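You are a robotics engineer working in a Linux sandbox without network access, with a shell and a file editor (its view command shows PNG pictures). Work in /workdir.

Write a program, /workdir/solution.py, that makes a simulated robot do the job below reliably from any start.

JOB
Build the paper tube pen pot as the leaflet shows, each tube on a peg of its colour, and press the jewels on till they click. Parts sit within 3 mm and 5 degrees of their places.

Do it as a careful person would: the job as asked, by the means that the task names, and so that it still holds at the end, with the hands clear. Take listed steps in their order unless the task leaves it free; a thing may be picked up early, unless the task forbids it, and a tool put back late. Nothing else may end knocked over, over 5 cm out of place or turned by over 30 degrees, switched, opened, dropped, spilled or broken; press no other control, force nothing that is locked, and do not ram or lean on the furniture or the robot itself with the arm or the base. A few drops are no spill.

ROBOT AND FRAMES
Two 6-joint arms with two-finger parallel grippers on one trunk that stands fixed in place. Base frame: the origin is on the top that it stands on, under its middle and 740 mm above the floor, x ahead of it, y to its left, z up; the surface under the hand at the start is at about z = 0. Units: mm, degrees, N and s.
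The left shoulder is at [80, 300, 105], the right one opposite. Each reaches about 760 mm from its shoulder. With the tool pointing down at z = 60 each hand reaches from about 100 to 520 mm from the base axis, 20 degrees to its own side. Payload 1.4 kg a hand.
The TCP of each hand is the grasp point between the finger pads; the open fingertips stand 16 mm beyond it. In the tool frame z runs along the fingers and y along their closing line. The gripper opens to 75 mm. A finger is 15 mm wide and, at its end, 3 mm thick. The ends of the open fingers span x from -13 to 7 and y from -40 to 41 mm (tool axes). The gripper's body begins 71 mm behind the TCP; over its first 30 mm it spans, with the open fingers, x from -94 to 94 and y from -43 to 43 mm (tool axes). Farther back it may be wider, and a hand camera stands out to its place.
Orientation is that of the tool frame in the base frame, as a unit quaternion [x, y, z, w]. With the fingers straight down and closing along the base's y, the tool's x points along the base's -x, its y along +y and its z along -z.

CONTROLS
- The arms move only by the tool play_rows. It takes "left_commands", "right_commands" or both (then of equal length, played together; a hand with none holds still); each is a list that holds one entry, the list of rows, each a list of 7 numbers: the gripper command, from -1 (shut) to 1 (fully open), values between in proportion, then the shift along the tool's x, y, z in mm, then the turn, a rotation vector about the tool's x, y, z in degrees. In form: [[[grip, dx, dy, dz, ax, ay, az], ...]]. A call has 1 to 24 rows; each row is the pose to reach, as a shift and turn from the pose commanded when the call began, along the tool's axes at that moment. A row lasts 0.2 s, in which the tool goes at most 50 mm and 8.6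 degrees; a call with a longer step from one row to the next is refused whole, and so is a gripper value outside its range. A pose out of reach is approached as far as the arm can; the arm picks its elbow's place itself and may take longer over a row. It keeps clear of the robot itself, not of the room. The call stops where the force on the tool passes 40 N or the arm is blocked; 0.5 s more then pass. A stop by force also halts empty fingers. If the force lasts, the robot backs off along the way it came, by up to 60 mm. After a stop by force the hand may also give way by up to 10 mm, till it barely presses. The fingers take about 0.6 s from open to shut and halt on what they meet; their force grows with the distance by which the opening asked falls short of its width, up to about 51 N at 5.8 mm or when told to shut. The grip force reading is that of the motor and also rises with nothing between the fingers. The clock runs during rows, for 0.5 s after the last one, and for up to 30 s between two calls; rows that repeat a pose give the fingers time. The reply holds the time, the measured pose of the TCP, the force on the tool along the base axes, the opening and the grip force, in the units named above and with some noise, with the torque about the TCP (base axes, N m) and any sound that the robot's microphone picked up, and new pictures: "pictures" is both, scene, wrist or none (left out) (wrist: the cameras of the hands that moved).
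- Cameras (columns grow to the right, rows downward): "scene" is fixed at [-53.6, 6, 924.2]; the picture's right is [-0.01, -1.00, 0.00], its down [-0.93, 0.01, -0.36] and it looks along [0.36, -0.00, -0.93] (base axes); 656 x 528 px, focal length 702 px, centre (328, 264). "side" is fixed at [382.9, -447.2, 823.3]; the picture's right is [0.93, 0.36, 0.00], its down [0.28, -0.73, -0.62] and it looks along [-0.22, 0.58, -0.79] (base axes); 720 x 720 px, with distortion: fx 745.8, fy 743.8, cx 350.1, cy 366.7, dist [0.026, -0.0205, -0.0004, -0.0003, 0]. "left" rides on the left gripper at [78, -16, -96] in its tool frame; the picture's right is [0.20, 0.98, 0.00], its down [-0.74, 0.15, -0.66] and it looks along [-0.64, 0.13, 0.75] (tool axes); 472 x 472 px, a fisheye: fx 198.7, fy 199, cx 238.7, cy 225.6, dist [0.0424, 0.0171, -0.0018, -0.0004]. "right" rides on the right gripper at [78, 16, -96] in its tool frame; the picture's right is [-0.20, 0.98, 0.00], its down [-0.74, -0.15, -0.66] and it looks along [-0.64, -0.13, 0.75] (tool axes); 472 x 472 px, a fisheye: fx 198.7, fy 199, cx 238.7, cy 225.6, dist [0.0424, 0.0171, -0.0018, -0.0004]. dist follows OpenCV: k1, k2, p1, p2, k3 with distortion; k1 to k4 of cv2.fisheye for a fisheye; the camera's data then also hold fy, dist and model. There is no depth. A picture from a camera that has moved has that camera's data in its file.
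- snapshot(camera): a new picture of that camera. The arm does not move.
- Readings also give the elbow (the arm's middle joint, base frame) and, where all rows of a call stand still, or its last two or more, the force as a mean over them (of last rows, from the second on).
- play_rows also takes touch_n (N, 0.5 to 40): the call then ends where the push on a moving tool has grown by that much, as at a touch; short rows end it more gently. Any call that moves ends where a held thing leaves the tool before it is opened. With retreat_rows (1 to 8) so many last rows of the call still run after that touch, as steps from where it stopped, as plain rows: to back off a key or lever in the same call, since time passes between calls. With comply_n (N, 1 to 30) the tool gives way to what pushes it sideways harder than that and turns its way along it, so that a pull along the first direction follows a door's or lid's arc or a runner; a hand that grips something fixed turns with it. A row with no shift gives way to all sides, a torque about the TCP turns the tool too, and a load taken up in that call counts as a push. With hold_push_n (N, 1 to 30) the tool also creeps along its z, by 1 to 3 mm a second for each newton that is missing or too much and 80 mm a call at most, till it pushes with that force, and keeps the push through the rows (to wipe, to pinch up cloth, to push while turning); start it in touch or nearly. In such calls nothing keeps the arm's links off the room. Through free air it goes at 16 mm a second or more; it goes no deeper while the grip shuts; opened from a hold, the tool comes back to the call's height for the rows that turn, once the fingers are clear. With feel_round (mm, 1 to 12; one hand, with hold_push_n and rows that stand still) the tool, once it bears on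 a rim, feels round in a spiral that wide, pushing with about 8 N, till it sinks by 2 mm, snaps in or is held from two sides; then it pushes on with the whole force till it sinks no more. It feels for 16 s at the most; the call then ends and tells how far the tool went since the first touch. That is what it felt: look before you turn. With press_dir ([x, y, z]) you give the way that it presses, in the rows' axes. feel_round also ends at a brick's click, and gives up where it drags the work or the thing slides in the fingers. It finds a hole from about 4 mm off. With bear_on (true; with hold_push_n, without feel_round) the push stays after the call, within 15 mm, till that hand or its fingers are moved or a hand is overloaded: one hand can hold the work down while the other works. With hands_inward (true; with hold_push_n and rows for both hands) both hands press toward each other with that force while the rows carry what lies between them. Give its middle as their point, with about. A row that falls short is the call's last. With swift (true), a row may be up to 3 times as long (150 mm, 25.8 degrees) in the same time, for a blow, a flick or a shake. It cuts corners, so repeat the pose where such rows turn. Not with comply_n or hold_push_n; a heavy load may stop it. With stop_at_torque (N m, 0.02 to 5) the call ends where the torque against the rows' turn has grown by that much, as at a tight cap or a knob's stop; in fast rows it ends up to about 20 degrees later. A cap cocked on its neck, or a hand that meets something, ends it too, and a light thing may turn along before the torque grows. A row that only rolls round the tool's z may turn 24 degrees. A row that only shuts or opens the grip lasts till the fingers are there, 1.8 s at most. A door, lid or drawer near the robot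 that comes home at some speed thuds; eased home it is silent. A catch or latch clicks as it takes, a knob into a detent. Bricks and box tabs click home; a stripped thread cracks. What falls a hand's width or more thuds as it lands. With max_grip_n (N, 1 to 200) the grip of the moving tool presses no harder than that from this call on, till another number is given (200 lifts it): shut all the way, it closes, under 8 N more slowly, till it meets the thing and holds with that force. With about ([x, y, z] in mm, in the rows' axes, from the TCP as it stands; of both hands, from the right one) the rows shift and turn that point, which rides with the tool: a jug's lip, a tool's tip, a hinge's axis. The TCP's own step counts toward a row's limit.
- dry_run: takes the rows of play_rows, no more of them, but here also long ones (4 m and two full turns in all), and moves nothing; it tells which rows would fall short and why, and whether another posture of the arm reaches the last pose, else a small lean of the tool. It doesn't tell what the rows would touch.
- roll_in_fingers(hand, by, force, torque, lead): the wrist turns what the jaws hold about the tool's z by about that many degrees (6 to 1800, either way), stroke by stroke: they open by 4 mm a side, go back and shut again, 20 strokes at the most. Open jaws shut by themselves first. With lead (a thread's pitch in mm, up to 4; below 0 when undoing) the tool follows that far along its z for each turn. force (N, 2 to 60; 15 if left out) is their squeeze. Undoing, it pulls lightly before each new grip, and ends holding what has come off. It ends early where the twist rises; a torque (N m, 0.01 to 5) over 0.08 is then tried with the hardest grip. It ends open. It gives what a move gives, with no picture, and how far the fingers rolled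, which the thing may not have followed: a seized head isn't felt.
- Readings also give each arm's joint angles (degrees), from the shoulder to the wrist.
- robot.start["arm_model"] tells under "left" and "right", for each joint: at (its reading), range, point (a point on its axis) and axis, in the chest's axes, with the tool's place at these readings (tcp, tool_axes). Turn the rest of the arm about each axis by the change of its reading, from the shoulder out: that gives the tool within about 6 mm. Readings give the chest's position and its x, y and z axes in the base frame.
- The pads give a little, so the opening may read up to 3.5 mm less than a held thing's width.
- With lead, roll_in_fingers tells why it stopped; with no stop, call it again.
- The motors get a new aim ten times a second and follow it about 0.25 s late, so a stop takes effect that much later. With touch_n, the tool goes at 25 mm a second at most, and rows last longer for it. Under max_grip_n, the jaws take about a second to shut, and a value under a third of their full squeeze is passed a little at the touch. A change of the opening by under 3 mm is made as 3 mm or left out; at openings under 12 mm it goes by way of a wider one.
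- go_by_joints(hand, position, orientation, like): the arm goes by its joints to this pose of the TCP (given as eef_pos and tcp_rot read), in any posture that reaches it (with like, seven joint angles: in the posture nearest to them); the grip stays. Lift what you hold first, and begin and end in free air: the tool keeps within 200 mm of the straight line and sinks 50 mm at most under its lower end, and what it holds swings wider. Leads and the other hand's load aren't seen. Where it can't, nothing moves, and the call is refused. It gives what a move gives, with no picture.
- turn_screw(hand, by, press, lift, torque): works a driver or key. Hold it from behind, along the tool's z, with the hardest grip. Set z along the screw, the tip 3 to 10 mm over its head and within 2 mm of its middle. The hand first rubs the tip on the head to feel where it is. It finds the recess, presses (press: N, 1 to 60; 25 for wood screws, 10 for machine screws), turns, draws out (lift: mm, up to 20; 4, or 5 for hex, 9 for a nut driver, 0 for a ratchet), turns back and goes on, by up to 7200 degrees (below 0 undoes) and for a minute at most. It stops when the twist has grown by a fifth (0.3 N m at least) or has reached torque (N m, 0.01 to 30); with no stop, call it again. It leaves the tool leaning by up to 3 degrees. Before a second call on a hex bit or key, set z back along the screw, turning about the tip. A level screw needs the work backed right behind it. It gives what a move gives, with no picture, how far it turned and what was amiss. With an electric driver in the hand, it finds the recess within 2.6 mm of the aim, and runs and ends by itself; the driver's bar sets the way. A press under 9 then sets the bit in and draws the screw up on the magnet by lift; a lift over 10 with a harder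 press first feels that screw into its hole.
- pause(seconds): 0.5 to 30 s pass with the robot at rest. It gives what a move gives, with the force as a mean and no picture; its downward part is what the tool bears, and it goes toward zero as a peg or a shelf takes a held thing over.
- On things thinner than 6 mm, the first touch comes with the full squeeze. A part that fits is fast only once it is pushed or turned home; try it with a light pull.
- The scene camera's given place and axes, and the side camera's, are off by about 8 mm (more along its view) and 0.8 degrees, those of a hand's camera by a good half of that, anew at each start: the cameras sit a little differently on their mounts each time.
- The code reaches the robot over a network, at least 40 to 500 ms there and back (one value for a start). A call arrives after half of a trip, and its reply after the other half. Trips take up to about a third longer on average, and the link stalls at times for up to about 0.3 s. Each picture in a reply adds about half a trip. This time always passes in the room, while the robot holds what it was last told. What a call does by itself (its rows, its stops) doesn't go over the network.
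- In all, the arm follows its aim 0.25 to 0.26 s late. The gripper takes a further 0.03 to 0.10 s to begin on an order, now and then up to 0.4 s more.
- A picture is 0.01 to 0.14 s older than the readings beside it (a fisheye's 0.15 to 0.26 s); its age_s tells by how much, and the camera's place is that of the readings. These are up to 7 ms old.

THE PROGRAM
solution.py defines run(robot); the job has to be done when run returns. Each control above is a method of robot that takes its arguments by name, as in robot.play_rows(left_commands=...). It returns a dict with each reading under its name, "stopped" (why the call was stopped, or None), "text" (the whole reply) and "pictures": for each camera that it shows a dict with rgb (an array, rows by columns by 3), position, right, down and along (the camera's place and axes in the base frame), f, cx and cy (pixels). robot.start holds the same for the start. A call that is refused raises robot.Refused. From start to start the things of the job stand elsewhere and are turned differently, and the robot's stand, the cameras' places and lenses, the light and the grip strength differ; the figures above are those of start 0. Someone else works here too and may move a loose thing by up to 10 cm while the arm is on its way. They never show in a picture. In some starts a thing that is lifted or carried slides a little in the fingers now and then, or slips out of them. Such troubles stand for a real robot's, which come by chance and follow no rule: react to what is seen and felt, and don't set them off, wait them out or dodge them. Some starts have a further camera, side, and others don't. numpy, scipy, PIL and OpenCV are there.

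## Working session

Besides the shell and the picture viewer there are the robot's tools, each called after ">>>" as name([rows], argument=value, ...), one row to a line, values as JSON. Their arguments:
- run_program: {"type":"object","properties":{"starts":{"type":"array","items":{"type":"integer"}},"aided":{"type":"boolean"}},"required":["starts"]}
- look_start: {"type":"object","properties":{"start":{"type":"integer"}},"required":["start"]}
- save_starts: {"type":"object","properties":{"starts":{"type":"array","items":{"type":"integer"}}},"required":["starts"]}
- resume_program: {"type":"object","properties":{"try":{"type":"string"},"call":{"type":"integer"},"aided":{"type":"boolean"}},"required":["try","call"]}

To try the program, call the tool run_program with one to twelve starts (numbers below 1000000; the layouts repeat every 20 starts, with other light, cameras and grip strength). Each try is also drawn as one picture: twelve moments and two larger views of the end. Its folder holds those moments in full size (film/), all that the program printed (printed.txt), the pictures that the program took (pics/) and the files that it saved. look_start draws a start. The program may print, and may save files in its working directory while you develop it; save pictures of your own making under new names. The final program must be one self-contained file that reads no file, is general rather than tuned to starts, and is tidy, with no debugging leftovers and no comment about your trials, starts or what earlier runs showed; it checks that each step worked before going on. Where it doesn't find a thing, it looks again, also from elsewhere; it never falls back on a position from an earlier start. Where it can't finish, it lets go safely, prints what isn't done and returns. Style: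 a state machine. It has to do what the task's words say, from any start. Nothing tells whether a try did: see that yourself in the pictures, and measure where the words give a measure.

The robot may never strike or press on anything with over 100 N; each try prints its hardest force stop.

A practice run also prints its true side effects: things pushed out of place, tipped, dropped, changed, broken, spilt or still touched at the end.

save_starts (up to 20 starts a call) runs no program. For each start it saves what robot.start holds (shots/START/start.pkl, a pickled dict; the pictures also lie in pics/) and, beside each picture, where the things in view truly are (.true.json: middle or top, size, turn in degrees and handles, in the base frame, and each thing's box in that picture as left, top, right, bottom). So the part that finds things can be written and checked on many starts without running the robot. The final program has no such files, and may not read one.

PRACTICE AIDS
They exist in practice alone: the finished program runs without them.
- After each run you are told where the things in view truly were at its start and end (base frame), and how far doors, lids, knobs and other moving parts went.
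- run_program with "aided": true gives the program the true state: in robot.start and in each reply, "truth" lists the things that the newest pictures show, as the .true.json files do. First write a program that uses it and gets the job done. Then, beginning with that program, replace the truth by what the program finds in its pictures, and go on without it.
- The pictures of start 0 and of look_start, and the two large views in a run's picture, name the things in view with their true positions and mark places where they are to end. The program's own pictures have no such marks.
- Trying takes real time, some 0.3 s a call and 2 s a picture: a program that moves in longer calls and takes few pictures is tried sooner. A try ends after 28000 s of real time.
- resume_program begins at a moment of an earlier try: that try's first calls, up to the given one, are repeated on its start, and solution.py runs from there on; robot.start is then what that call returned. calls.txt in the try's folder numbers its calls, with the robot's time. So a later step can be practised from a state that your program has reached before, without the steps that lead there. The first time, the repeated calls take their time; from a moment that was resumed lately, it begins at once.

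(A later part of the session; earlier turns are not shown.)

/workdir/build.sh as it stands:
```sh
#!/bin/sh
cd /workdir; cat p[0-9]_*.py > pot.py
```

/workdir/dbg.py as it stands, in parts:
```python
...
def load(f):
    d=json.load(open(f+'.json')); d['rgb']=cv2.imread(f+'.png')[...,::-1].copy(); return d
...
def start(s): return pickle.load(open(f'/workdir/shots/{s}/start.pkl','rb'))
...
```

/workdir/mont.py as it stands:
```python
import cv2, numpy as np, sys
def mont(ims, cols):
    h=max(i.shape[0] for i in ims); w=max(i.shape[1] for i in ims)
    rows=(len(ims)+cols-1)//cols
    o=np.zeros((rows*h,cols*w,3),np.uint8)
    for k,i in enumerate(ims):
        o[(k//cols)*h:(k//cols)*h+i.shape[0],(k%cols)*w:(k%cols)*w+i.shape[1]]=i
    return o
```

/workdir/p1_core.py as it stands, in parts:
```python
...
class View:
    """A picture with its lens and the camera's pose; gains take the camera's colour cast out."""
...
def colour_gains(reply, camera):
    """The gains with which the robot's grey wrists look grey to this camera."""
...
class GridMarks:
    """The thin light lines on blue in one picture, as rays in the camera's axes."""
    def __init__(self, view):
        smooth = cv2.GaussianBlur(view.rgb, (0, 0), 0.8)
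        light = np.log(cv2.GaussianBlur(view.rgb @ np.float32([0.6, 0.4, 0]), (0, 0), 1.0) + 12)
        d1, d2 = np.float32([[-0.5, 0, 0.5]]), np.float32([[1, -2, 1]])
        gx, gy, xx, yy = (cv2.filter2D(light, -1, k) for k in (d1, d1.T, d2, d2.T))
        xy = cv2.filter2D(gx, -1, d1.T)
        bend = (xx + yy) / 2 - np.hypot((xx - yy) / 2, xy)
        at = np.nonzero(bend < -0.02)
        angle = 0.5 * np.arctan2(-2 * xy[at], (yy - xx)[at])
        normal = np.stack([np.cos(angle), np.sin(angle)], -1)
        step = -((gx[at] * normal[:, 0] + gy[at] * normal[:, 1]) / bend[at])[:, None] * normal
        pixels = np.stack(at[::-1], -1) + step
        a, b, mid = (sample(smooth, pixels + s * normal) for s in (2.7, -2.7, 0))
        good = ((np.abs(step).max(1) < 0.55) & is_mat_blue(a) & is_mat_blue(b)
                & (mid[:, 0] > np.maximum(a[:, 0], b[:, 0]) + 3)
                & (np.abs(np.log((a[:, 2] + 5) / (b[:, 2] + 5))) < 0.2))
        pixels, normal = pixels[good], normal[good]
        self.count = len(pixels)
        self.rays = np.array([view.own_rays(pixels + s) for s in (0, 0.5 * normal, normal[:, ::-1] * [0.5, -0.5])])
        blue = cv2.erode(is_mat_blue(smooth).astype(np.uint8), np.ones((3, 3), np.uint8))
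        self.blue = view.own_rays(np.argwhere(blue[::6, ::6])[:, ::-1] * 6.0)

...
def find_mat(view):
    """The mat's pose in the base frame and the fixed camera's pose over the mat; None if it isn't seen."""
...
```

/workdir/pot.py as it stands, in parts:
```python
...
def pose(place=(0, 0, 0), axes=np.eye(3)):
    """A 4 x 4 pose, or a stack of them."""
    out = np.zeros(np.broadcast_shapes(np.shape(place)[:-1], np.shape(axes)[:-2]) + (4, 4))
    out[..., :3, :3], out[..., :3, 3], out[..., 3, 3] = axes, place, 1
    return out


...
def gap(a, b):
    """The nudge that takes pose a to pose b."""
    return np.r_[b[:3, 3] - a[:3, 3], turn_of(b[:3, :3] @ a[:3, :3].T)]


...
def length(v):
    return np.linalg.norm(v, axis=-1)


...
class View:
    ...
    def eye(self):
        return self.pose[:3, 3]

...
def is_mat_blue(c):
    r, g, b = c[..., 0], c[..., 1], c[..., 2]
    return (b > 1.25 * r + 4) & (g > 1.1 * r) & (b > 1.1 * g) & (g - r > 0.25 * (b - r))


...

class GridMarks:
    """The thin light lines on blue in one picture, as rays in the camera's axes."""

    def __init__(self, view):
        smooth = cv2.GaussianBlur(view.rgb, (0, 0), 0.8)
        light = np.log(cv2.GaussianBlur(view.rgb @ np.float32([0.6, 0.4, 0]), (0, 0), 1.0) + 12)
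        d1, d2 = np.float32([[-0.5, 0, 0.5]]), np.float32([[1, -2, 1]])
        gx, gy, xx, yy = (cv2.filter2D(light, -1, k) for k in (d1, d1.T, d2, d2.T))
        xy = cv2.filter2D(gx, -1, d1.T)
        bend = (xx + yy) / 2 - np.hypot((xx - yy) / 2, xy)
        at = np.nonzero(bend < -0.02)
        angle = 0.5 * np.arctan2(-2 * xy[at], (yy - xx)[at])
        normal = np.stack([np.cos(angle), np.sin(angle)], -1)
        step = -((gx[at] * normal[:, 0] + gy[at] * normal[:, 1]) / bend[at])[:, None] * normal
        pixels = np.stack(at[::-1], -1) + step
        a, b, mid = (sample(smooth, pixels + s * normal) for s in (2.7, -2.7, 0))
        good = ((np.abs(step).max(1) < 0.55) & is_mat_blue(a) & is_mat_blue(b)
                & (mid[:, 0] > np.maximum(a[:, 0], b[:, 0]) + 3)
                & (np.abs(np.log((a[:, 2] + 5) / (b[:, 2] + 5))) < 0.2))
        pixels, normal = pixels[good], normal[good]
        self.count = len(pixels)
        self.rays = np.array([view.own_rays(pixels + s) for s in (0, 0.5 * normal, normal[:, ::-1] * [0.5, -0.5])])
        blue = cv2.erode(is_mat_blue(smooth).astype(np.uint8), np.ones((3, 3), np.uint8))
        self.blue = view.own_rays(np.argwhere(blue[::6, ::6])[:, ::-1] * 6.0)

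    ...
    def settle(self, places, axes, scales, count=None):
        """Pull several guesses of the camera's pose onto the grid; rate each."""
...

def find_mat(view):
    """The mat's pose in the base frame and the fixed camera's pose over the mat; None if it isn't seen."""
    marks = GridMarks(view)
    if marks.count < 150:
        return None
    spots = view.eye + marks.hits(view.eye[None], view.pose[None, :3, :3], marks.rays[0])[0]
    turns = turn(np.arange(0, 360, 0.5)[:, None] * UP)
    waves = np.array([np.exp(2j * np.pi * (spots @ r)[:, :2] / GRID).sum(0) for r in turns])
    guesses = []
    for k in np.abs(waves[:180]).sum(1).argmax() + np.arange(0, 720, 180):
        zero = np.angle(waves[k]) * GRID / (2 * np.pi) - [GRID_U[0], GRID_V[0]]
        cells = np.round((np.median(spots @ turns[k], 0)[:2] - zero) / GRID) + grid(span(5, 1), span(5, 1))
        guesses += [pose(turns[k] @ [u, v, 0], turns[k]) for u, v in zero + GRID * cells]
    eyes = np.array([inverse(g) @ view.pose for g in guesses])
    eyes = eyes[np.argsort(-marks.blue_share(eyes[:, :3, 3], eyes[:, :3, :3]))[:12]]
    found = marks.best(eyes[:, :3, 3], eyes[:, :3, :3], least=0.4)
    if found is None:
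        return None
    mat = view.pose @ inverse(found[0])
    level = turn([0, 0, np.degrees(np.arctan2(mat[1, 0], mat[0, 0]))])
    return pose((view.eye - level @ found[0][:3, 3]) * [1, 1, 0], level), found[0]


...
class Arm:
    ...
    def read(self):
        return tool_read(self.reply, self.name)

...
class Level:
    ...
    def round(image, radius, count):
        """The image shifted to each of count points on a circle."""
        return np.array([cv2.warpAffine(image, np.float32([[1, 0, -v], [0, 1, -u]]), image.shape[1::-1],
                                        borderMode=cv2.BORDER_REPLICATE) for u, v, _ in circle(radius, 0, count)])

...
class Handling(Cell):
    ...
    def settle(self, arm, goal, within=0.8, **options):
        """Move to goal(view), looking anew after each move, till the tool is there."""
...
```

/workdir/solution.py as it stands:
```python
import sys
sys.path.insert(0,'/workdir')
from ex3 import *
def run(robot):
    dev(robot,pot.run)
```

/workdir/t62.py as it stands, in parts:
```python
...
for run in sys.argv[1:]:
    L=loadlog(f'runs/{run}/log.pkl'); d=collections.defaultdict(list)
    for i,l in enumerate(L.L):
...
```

View /workdir/v/a.png

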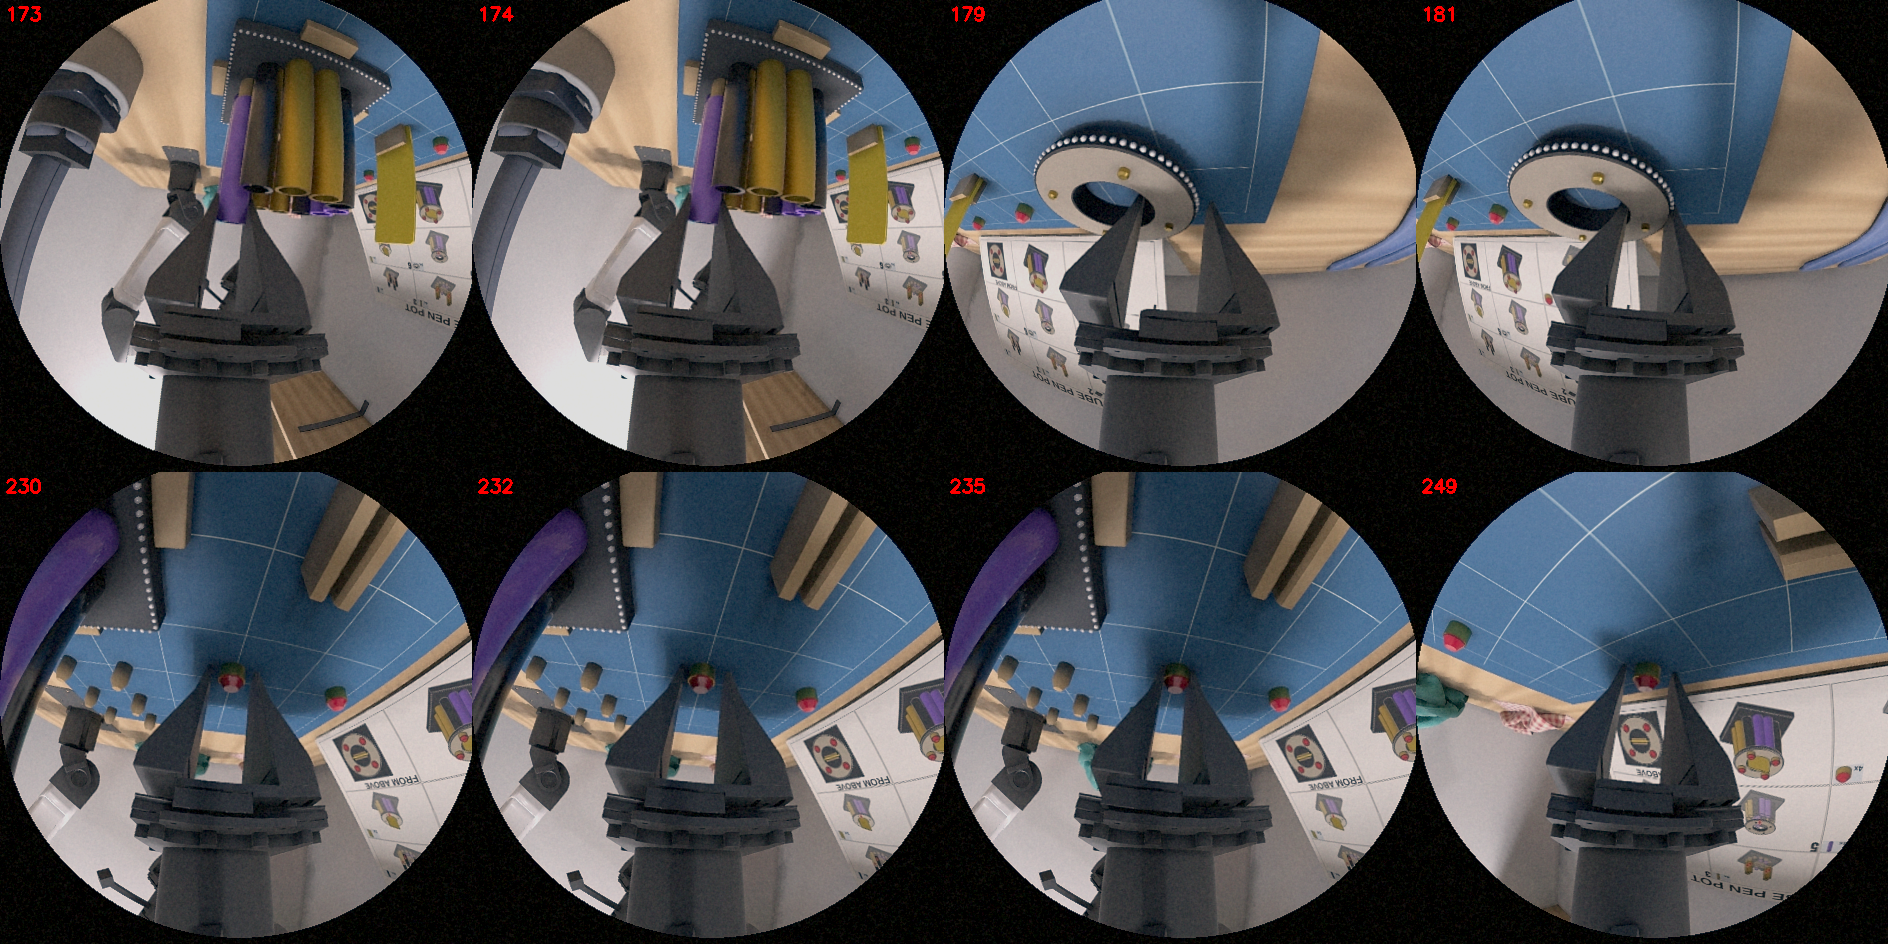

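```bash
cd /workdir && cat > t69.py <<'E'
from dbg import *
import pot,sys,re
from pot import *
src=open('pot.py').read(); a=src.index('class GridMarks'); b=src.index('def find_mat')
def variant(k):
    t=src[a:b].replace("at = np.nonzero(bend < -0.02)",f"self.grain = np.median(np.abs(xx + yy)[is_mat_blue(smooth)]) if is_mat_blue(smooth).any() else 0\n        at = np.nonzero(bend < -max(0.02, {k} * self.grain))")
    ns=dict(vars(pot)); exec(t,ns); return ns['GridMarks']
V=[variant(k) for k in (0,2.5,3,3.5,4.5)]
for run in sys.argv[1:]:
    L=pickle.load(open(f'runs/{run}/log.pkl','rb'))
    for arm in ('left','right'):
        I=[i for i in range(20,len(L)) if getattr(L[i][1],'arm',0)==arm]; I=I[::max(1,len(I)//25)]+[i for i in I if not L[i][1].sure][:4]
        R=[]
        for i in I:
            v=copy.copy(L[i][1]); v.rgb=cv2.imdecode(v.rgb,1).astype(np.float32); row=[]
            for G in V:
                m=G(v); p,r,share,info=m.settle(v.eye[None],v.pose[None,:3,:3],(3,2,1.5,1,.7,.6)); P=pose(p[0],r[0])
                if G is V[0]: P0=P
                row.append([share[0],share[0]*m.count,length(gap(P0,P)[:3]),m.grain])
            R.append(row)
        R=np.array(R); print(run,arm,'grain %.4f'%np.median(R[:,0,3]),'min share',R[:,:,0].min(0),'min n',R[:,:,1].min(0).round(),'d90',np.percentile(R[:,:,2],90,axis=0))
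E
python t69.py 040_start184 039_start167 028_start147 040_start139 040_start108 040_start121 039_start181 040_start128 040_start14
```

```text
040_start184 left grain 0.0232 min share [0.49 0.72 0.74 0.76 0.65] min n [299. 254. 207. 136.  51.] d90 [0.   0.21 0.31 0.58 0.83]
040_start184 right grain 0.0137 min share [0.82 0.84 0.86 0.86 0.86] min n [482. 481. 339. 178.  23.] d90 [0.   0.45 0.95 1.27 2.55]
039_start167 left grain 0.0203 min share [0.6  0.83 0.86 0.89 0.9 ] min n [657. 535. 427. 343. 128.] d90 [0.   0.33 0.88 1.29 1.62]
039_start167 right grain 0.0108 min share [0.82 0.83 0.84 0.85 0.85] min n [581. 383. 267. 162.  23.] d90 [0.   0.26 0.46 0.72 1.03]
028_start147 left grain 0.0144 min share [0.77 0.79 0.8  0.82 0.84] min n [713. 707. 699. 670. 373.] d90 [0.   0.12 0.22 0.33 0.88]
028_start147 right grain 0.0152 min share [0.8  0.86 0.87 0.88 0.9 ] min n [664. 650. 636. 585. 298.] d90 [0.   0.11 0.16 0.26 0.63]
040_start139 left grain 0.0184 min share [0.73 0.81 0.83 0.85 0.81] min n [477. 280. 179.  80.  17.] d90 [0.   0.33 0.44 0.69 0.75]
040_start139 right grain 0.0084 min share [0.9  0.92 0.92 0.93 0.93] min n [924. 920. 909. 866. 790.] d90 [0.   0.   0.03 0.06 0.3 ]
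040_start108 left grain 0.0275 min share [0.64 0.88 0.9  0.9  0.69] min n [476. 318. 215. 128.  11.] d90 [0.   0.43 0.64 0.96 2.4 ]
040_start108 right grain 0.0088 min share [0.88 0.9  0.91 0.91 0.84] min n [491. 434. 343. 220.  56.] d90 [0.   0.04 0.07 0.19 0.94]
040_start121 left grain 0.0142 min share [0.81 0.86 0.84 0.67 0.  ] min n [346. 186.  81.  20.   0.] d90 [0.   0.59 0.83 1.   1.43]
040_start121 right grain 0.0095 min share [0.89 0.9  0.91 0.92 0.92] min n [579. 566. 544. 521. 333.] d90 [0.   0.11 0.28 0.67 0.75]
039_start181 left grain 0.0167 min share [0.8  0.9  0.89 0.88 0.85] min n [453. 334. 253. 184.  61.] d90 [0.   0.23 0.34 0.69 1.32]
039_start181 right grain 0.0147 min share [0.74 0.85 0.85 0.88 0.9 ] min n [656. 514. 429. 332. 130.] d90 [0.   0.28 0.71 0.97 1.68]
040_start128 left grain 0.0175 min share [0.72 0.86 0.88 0.91 0.85] min n [536. 528. 516. 381. 128.] d90 [0.   0.18 0.4  0.82 1.13]
040_start128 right grain 0.0173 min share [0.62 0.83 0.8  0.72 0.36] min n [517. 224. 102.  34.   4.] d90 [0.   0.76 1.36 1.83 3.9 ]
040_start14 left grain 0.0143 min share [0.79 0.84 0.86 0.87 0.83] min n [475. 352. 285. 199.  73.] d90 [0.   0.44 0.48 0.59 1.14]
040_start14 right grain 0.0184 min share [0.71 0.84 0.85 0.8  0.73] min n [619. 501. 268. 144.  36.] d90 [0.   0.41 0.97 1.04 2.66]
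```

```bash
cd /workdir && sed -i 's/for k in (0,2.5,3,3.5,4.5)/for k in (0,1.3,1.5,1.7,2)/' t69.py && python t69.py 040_start184 039_start167 040_start108 040_start121 040_start128 040_start14
```

```text
040_start184 left grain 0.0232 min share [0.49 0.52 0.58 0.62 0.67] min n [299. 297. 292. 290. 283.] d90 [0.   0.03 0.05 0.06 0.13]
040_start184 right grain 0.0137 min share [0.82 0.82 0.82 0.82 0.83] min n [482. 482. 482. 482. 482.] d90 [0.   0.   0.03 0.04 0.11]
039_start167 left grain 0.0203 min share [0.6  0.68 0.72 0.76 0.79] min n [657. 657. 657. 641. 596.] d90 [0.   0.02 0.06 0.08 0.14]
039_start167 right grain 0.0108 min share [0.82 0.82 0.82 0.82 0.82] min n [581. 571. 555. 530. 481.] d90 [0.   0.   0.   0.02 0.04]
040_start108 left grain 0.0275 min share [0.64 0.7  0.75 0.8  0.85] min n [476. 462. 452. 432. 390.] d90 [0.   0.03 0.08 0.13 0.3 ]
040_start108 right grain 0.0088 min share [0.88 0.88 0.88 0.88 0.88] min n [491. 491. 491. 485. 473.] d90 [0.   0.   0.   0.   0.01]
040_start121 left grain 0.0142 min share [0.81 0.82 0.82 0.84 0.86] min n [346. 341. 334. 321. 308.] d90 [0.   0.01 0.07 0.13 0.25]
040_start121 right grain 0.0095 min share [0.89 0.89 0.89 0.89 0.89] min n [579. 579. 579. 579. 579.] d90 [0.   0.   0.   0.01 0.02]
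040_start128 left grain 0.0175 min share [0.72 0.75 0.78 0.8  0.83] min n [536. 535. 535. 535. 534.] d90 [0.   0.03 0.05 0.09 0.14]
040_start128 right grain 0.0173 min share [0.62 0.63 0.68 0.72 0.78] min n [517. 494. 465. 431. 351.] d90 [0.   0.06 0.1  0.18 0.42]
040_start14 left grain 0.0143 min share [0.79 0.79 0.79 0.8  0.82] min n [475. 464. 457. 443. 413.] d90 [0.   0.02 0.08 0.17 0.31]
040_start14 right grain 0.0184 min share [0.71 0.71 0.73 0.78 0.82] min n [619. 616. 614. 604. 578.] d90 [0.   0.02 0.06 0.09 0.2 ]
```

```bash
cd /workdir && cp pot.py /tmp/pot_old.py && python - <<'E'
def sub(f,a,b):
    s=open(f).read(); assert s.count(a)==1,(f,a,s.count(a)); open(f,'w').write(s.replace(a,b))
f='p1_core.py'
sub(f,'''        at = np.nonzero(bend < -0.02)
''','''        blue = is_mat_blue(smooth)
        grain = np.median(np.abs(xx + yy)[blue]) if blue.any() else 0.0
        at = np.nonzero(bend < -np.clip(1.9 * grain, 0.02, 0.06))
''')
sub(f,'''        blue = cv2.erode(is_mat_blue(smooth).astype(np.uint8), np.ones((3, 3), np.uint8))
''','''        blue = cv2.erode(blue.astype(np.uint8), np.ones((3, 3), np.uint8))
''')
E
./build.sh; cat > t70.py <<'E'
from dbg import *
import sys; sys.path.insert(0,'/tmp')
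import pot,pot_old
from pot import *
n=0
for s in list(range(20))+list(range(100,140)):
    st=start(s)
    for c in ('scene','side'):
        if c not in st['pictures']: continue
        v=View(st['pictures'][c],colour_gains(st,c)); a,b=pot_old.find_mat(v),pot.find_mat(v)
        ca,cb=pot_old.GridMarks(v).count,pot.GridMarks(v).count
        d=length(gap(a[0],b[0])) if a and b else -1
        if (a is None)!=(b is None) or d>1 or (c=='scene' and cb<500): print(s,c,a is not None,b is not None,ca,cb,round(d,1))
        n+=b is not None
print(n)
E
python t70.py
```

```text
18 side True False 308 96 -1
125 side True True 496 366 3.9
119
```

```bash
cd /workdir && python - <<'E'
def sub(f,a,b):
    s=open(f).read(); assert s.count(a)==1,(f,a,s.count(a)); open(f,'w').write(s.replace(a,b))
f='p1_core.py'
sub(f,'''[blue]) if blue.any() else 0.0
''','''[blue]) if view.fisheye and blue.any() else 0.0
''')
E
./build.sh; cat > t71.py <<'E'
from dbg import *
from pot import *
# scene camera with extra grain / blur / darkness
rng=np.random.default_rng(0)
for name in ('plain','grain4','grain7','blur1','dark'):
    fails=[]; sh=[]
    for s in list(range(0,20))+list(range(100,140,2)):
        st=start(s); p=st['pictures']['scene']; im=p['rgb'].astype(float); ref=find_mat(View(p))
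        if name.startswith('grain'): im+=rng.normal(0,float(name[5:]),im.shape[:2])[...,None]*.7+rng.normal(0,float(name[5:]),im.shape)*.7
        if name=='blur1': im=cv2.GaussianBlur(im,(0,0),1.0)
        if name=='dark': im=im*.5+rng.normal(0,2,im.shape)
        v=View(dict(p,rgb=np.clip(im,0,255).astype(np.uint8)),colour_gains(st,'scene')); f=find_mat(v)
        if f is None or length(gap(f[0],ref[0]))>8: fails.append((s,f is None))
        else:
            m=GridMarks(v); sh.append((m.settle(f[1][None,:3,3],f[1][None,:3,:3],(1,.7))[2][0],m.count))
    print(name,fails,np.percentile(sh,[0,10,50],axis=0).T)
E
time python t71.py
```

```text
plain [] [[   0.59    0.74    0.87]
 [1821.   2130.   2378.  ]]
grain4 [] [[   0.5     0.56    0.72]
 [2168.   2423.3  2874.  ]]
grain7 [(2, True), (12, True), (16, True), (18, True), (102, True), (110, True), (112, True), (132, True)] [[   0.41    0.42    0.48]
 [3164.   3521.7  4303.  ]]
blur1 [] [[   0.69    0.81    0.91]
 [1854.   2087.3  2343.  ]]
dark [] [[   0.66    0.8     0.91]
 [1712.   1900.9  2149.  ]]
real	1m26.977s
user	1m25.968s
sys	0m1.118s
```

```bash
cd /workdir && sed -i 's/ if view.fisheye and blue.any() else 0.0/ if blue.any() else 0.0/' p1_core.py && ./build.sh && time python t71.py
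```

```text
plain [] [[   0.59    0.76    0.91]
 [1781.   2089.7  2342.  ]]
grain4 [] [[   0.62    0.77    0.91]
 [1726.   2041.7  2276.5 ]]
grain7 [] [[   0.69    0.78    0.89]
 [1673.   1976.6  2228.  ]]
blur1 [] [[   0.69    0.81    0.92]
 [1842.   2087.3  2336.  ]]
dark [] [[   0.66    0.81    0.93]
 [1689.   1873.8  2119.5 ]]
real	1m18.350s
user	1m17.352s
sys	0m1.128s
```

```bash
cd /workdir && python - <<'E'
import glob,re
n=0
for f in sorted(glob.glob('runs/0[1-4]*/out.txt')):
    if f[5:8] not in ('018','019','025','028','030','036','039','040'): continue
    n+=1; last=''; L=open(f).read().split('\n'); end=open(f.replace('out.txt','printed.txt')).read().strip().split('\n')[-1][:60]
    for l in L:
        if 'CHOOSE' in l: last=' '.join(l.split('CHOOSE')[1].split(' at ')[0].split())
        if 'TROUBLE' in l and ('left the' in l): print(f[5:-8],l.split()[0],last,l.split('TROUBLE in ')[1].split()[0],re.findall(r'row \d+',l),'|',end)
        elif 'TROUBLE' in l and 'no tube' not in l: print('     .',f[5:-8],l.split()[0],last,l.split('TROUBLE in ')[1][:70])
print(n)
E
```

```text
     . 018_start65 372s right purple tube carry Trouble('the right arm was stopped on its way: the arm fell shor
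     . 018_start72 550s left jewel approach Trouble("the jewel isn't where it was") v189
018_start73 616s left jewel carry ['row 6'] | The pen pot is built.
     . 019_start66 420s right purple tube slip_on Trouble("the right hand was stopped: stopped in row 2 (right h
     . 019_start66 563s left jewel approach Trouble("the jewel isn't where it was") v222
     . 019_start66 713s left jewel approach Trouble("the jewel isn't where it was") v285
019_start67 508s right jewel grasp [] | The pen pot is built.
019_start68 348s left purple tube carry ['row 8'] | Not done: 1 divider, 4 jewel (the divider doesn't go in).
     . 019_start68 426s right purple tube choose Trouble('no arm can bring a tube to its place') v165
     . 019_start68 456s right purple tube choose Trouble('no arm can bring a tube to its place') v174
     . 019_start68 488s right purple tube choose Trouble('no arm can bring a tube to its place') v183
     . 019_start68 521s right purple tube choose Trouble('no arm can bring a tube to its place') v192
     . 019_start68 550s right purple tube choose Trouble('no arm can bring a tube to its place') v200
     . 019_start68 581s right purple tube choose Trouble('no arm can bring a tube to its place') v209
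     . 019_start68 612s right purple tube choose Trouble('no arm can bring a tube to its place') v218
     . 019_start68 644s right purple tube choose Trouble('no arm can bring a tube to its place') v227
     . 019_start68 674s right purple tube choose Trouble('no arm can bring a tube to its place') v236
     . 019_start68 744s left rim approach Trouble("the rim isn't where it was") v258
     . 019_start68 800s left rim lay_on Trouble("the left hand was stopped: stopped in row 2 (left hand
     . 019_start68 887s right divider slide_in Trouble("the divider doesn't go in") v325
     . 019_start68 925s right divider slide_in Trouble("the divider doesn't go in") v353
     . 019_start68 953s right divider carry Trouble('the right arm was stopped on its way: the arm fell shor
     . 019_start68 955s right divider carry Trouble('the right arm was stopped on its way: the arm fell shor
     . 019_start68 988s right divider slide_in Trouble('the right hand was stopped: the arm fell short') v38
     . 019_start68 1058s right divider slide_in Trouble("the divider doesn't go in") v422
     . 019_start68 1088s right divider slide_in Trouble("the divider doesn't go in") v443
     . 019_start68 1120s right divider slide_in Trouble("the divider doesn't go in") v464
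     . 019_start68 1183s right divider slide_in Trouble("the divider doesn't go in") v494
     . 019_start68 1213s right divider slide_in Trouble("the divider doesn't go in") v514
025_start117 607s left jewel grasp [] | The pen pot is built.
     . 025_start77 525s left jewel press_on Trouble("the jewel doesn't click on") v246
     . 025_start78 411s left rim approach Trouble("the rim isn't where it was") v166
     . 025_start78 641s right jewel carry Trouble('the jewel slid in the fingers') v252
     . 025_start78 729s right jewel press_on Trouble("the jewel doesn't click on") v307
     . 025_start88 434s left rim lay_on Trouble("the rim doesn't sit on the tubes") v203
028_start143 289s left purple tube grasp [] | The pen pot is built.
028_start143 398s left purple tube carry ['row 9'] | The pen pot is built.
     . 028_start144 574s left jewel approach Trouble("the jewel isn't where it was") v199
028_start145 446s left rim grasp [] | The pen pot is built.
     . 028_start146 439s left rim approach Trouble("the rim isn't where it was") v180
     . 028_start146 654s left jewel press_on Trouble("the jewel doesn't click on") v279
     . 028_start147 412s right rim approach Trouble("the rim isn't where it was") v184
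     . 028_start148 435s left purple tube carry Trouble('the tube sits too askew in the fingers') v145
     . 028_start148 437s left purple tube carry Trouble('the tube sits too askew in the fingers') v146
     . 028_start148 437s left purple tube carry Trouble('the tube sits too askew in the fingers') v147
     . 028_start148 468s left purple tube carry Trouble('the tube sits too askew in the fingers') v156
     . 028_start148 470s left purple tube carry Trouble('the tube sits too askew in the fingers') v157
     . 028_start148 470s left purple tube carry Trouble('the tube sits too askew in the fingers') v158
     . 028_start148 502s left purple tube carry Trouble('the tube sits too askew in the fingers') v167
     . 028_start148 503s left purple tube carry Trouble('the tube sits too askew in the fingers') v168
     . 028_start148 503s left purple tube carry Trouble('the tube sits too askew in the fingers') v169
     . 028_start148 535s left purple tube carry Trouble('the tube sits too askew in the fingers') v178
028_start150 460s left rim grasp [] | The pen pot is built.
     . 028_start150 771s left jewel approach Trouble("the jewel isn't where it was") v280
     . 028_start151 128s left gold tube slip_on Trouble('the tube seems to have slid in the fingers') v49
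     . 030_start148 666s left jewel approach Trouble("the jewel isn't where it was") v221
     . 030_start148 808s left jewel press_on Trouble("the jewel doesn't click on") v278
030_start154 600s left jewel grasp [] | The pen pot is built.
     . 030_start155 632s right divider check Trouble("the divider isn't in its place") v260
     . 030_start155 673s right divider choose Trouble('no arm can bring a divider to its place') v268
     . 030_start155 713s right divider choose Trouble('no divider for this step is seen') v277
     . 030_start155 747s right divider choose Trouble('no arm can bring a divider to its place') v286
     . 030_start155 788s right divider choose Trouble('no arm can bring a divider to its place') v294
     . 030_start155 827s right divider choose Trouble('no divider for this step is seen') v302
     . 030_start155 861s right divider choose Trouble('no divider for this step is seen') v311
     . 030_start155 894s right divider choose Trouble('no arm can bring a divider to its place') v319
     . 030_start155 932s right divider choose Trouble('no arm can bring a divider to its place') v327
     . 030_start155 971s right divider choose Trouble('no divider for this step is seen') v336
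     . 030_start158 669s right divider check Trouble("the divider isn't in its place") v261
     . 030_start158 712s right divider choose Trouble('no arm can bring a divider to its place') v269
     . 030_start158 758s right divider choose Trouble('no divider for this step is seen') v278
     . 030_start158 798s right divider choose Trouble('no divider for this step is seen') v287
     . 030_start158 842s right divider choose Trouble('no divider for this step is seen') v295
     . 030_start158 886s right divider choose Trouble('no divider for this step is seen') v303
     . 030_start158 929s right divider choose Trouble('no divider for this step is seen') v312
     . 030_start158 977s right divider choose Trouble('no arm can bring a divider to its place') v321
     . 030_start158 1027s right divider choose Trouble('no arm can bring a divider to its place') v330
     . 030_start158 1070s right divider choose Trouble('no divider for this step is seen') v339
     . 036_start163 631s left jewel approach Trouble("the jewel isn't where it was") v239
     . 036_start167 218s left black tube carry Trouble('the left arm was stopped on its way: the arm fell short
     . 036_start167 220s left black tube carry Trouble('the left arm was stopped on its way: the arm fell short
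     . 036_start167 222s left black tube carry Trouble('the left arm was stopped on its way: the arm fell short
     . 036_start167 224s left black tube put_down Trouble('the left arm was stopped on its way: the arm fell sh
     . 036_start167 226s left black tube put_down Trouble('the left arm was stopped on its way: the arm fell sh
     . 036_start167 228s left black tube put_down Trouble('the left arm was stopped on its way: the arm fell sh
     . 036_start167 230s left black tube put_down Trouble('the left arm was stopped on its way: the arm fell sh
     . 036_start167 232s left black tube put_down Trouble('the left arm was stopped on its way: the arm fell sh
     . 036_start167 234s left black tube put_down Trouble('the left arm was stopped on its way: the arm fell sh
     . 036_start167 236s left black tube put_down Trouble('the left arm was stopped on its way: the arm fell sh
     . 036_start167 237s left black tube put_down Trouble('the left arm was stopped on its way: the arm fell sh
     . 036_start167 245s left black tube finish Trouble('the left arm was stopped on its way: the arm fell shor
     . 036_start170 510s left jewel grasp Trouble("the jewel isn't between the fingers") v203
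036_start171 596s left jewel carry ['row 13'] | Not done: 1 jewel (no arm can bring a jewel to its place).
     . 036_start171 705s right jewel choose Trouble('no jewel for this step is seen') v327
     . 036_start171 736s right jewel choose Trouble('no jewel for this step is seen') v336
     . 036_start171 768s right jewel choose Trouble('no jewel for this step is seen') v345
     . 036_start171 802s right jewel choose Trouble('no arm can bring a jewel to its place') v354
     . 036_start171 844s right jewel choose Trouble('no jewel for this step is seen') v363
     . 036_start171 877s right jewel choose Trouble('no arm can bring a jewel to its place') v372
     . 036_start171 918s right jewel choose Trouble('no arm can bring a jewel to its place') v381
     . 036_start178 667s left jewel approach Trouble("the jewel isn't where it was") v253
039_start167 565s right jewel carry ['row 14'] | The pen pot is built.
039_start176 258s left black tube carry ['row 10'] | The pen pot is built.
039_start179 562s left jewel grasp [] | The pen pot is built.
     . 039_start183 583s left jewel approach Trouble("the jewel isn't where it was") v233
     . 039_start184 776s left gold tube approach Trouble("the tube isn't where it was") v171
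     . 039_start184 1250s left black tube slip_on Trouble("the left hand was stopped: stopped in row 2 (left han
     . 039_start184 1269s left black tube slip_on Trouble('the tube seems to have slid in the fingers') v313
     . 039_start184 1315s left black tube slip_on Trouble('the tube seems to have slid in the fingers') v343
     . 039_start184 1426s left black tube check Trouble("the tube isn't in its place") v401
     . 039_start184 1935s left black tube approach Trouble("the tube isn't where it was") v509
     . 039_start187 576s right jewel carry BadGrip('the jewel slid in the fingers') v238
040_start134 270s left purple tube carry ['row 5'] | The pen pot is built.
040_start139 420s left rim carry ['row 4'] | The pen pot is built.
78
```

```bash
cd /workdir && ./build.sh && cp pot.py solution.py && mkdir -p bak4 && cp p[0-9]_*.py pot.py bak4/
```

```text
(no output)
```

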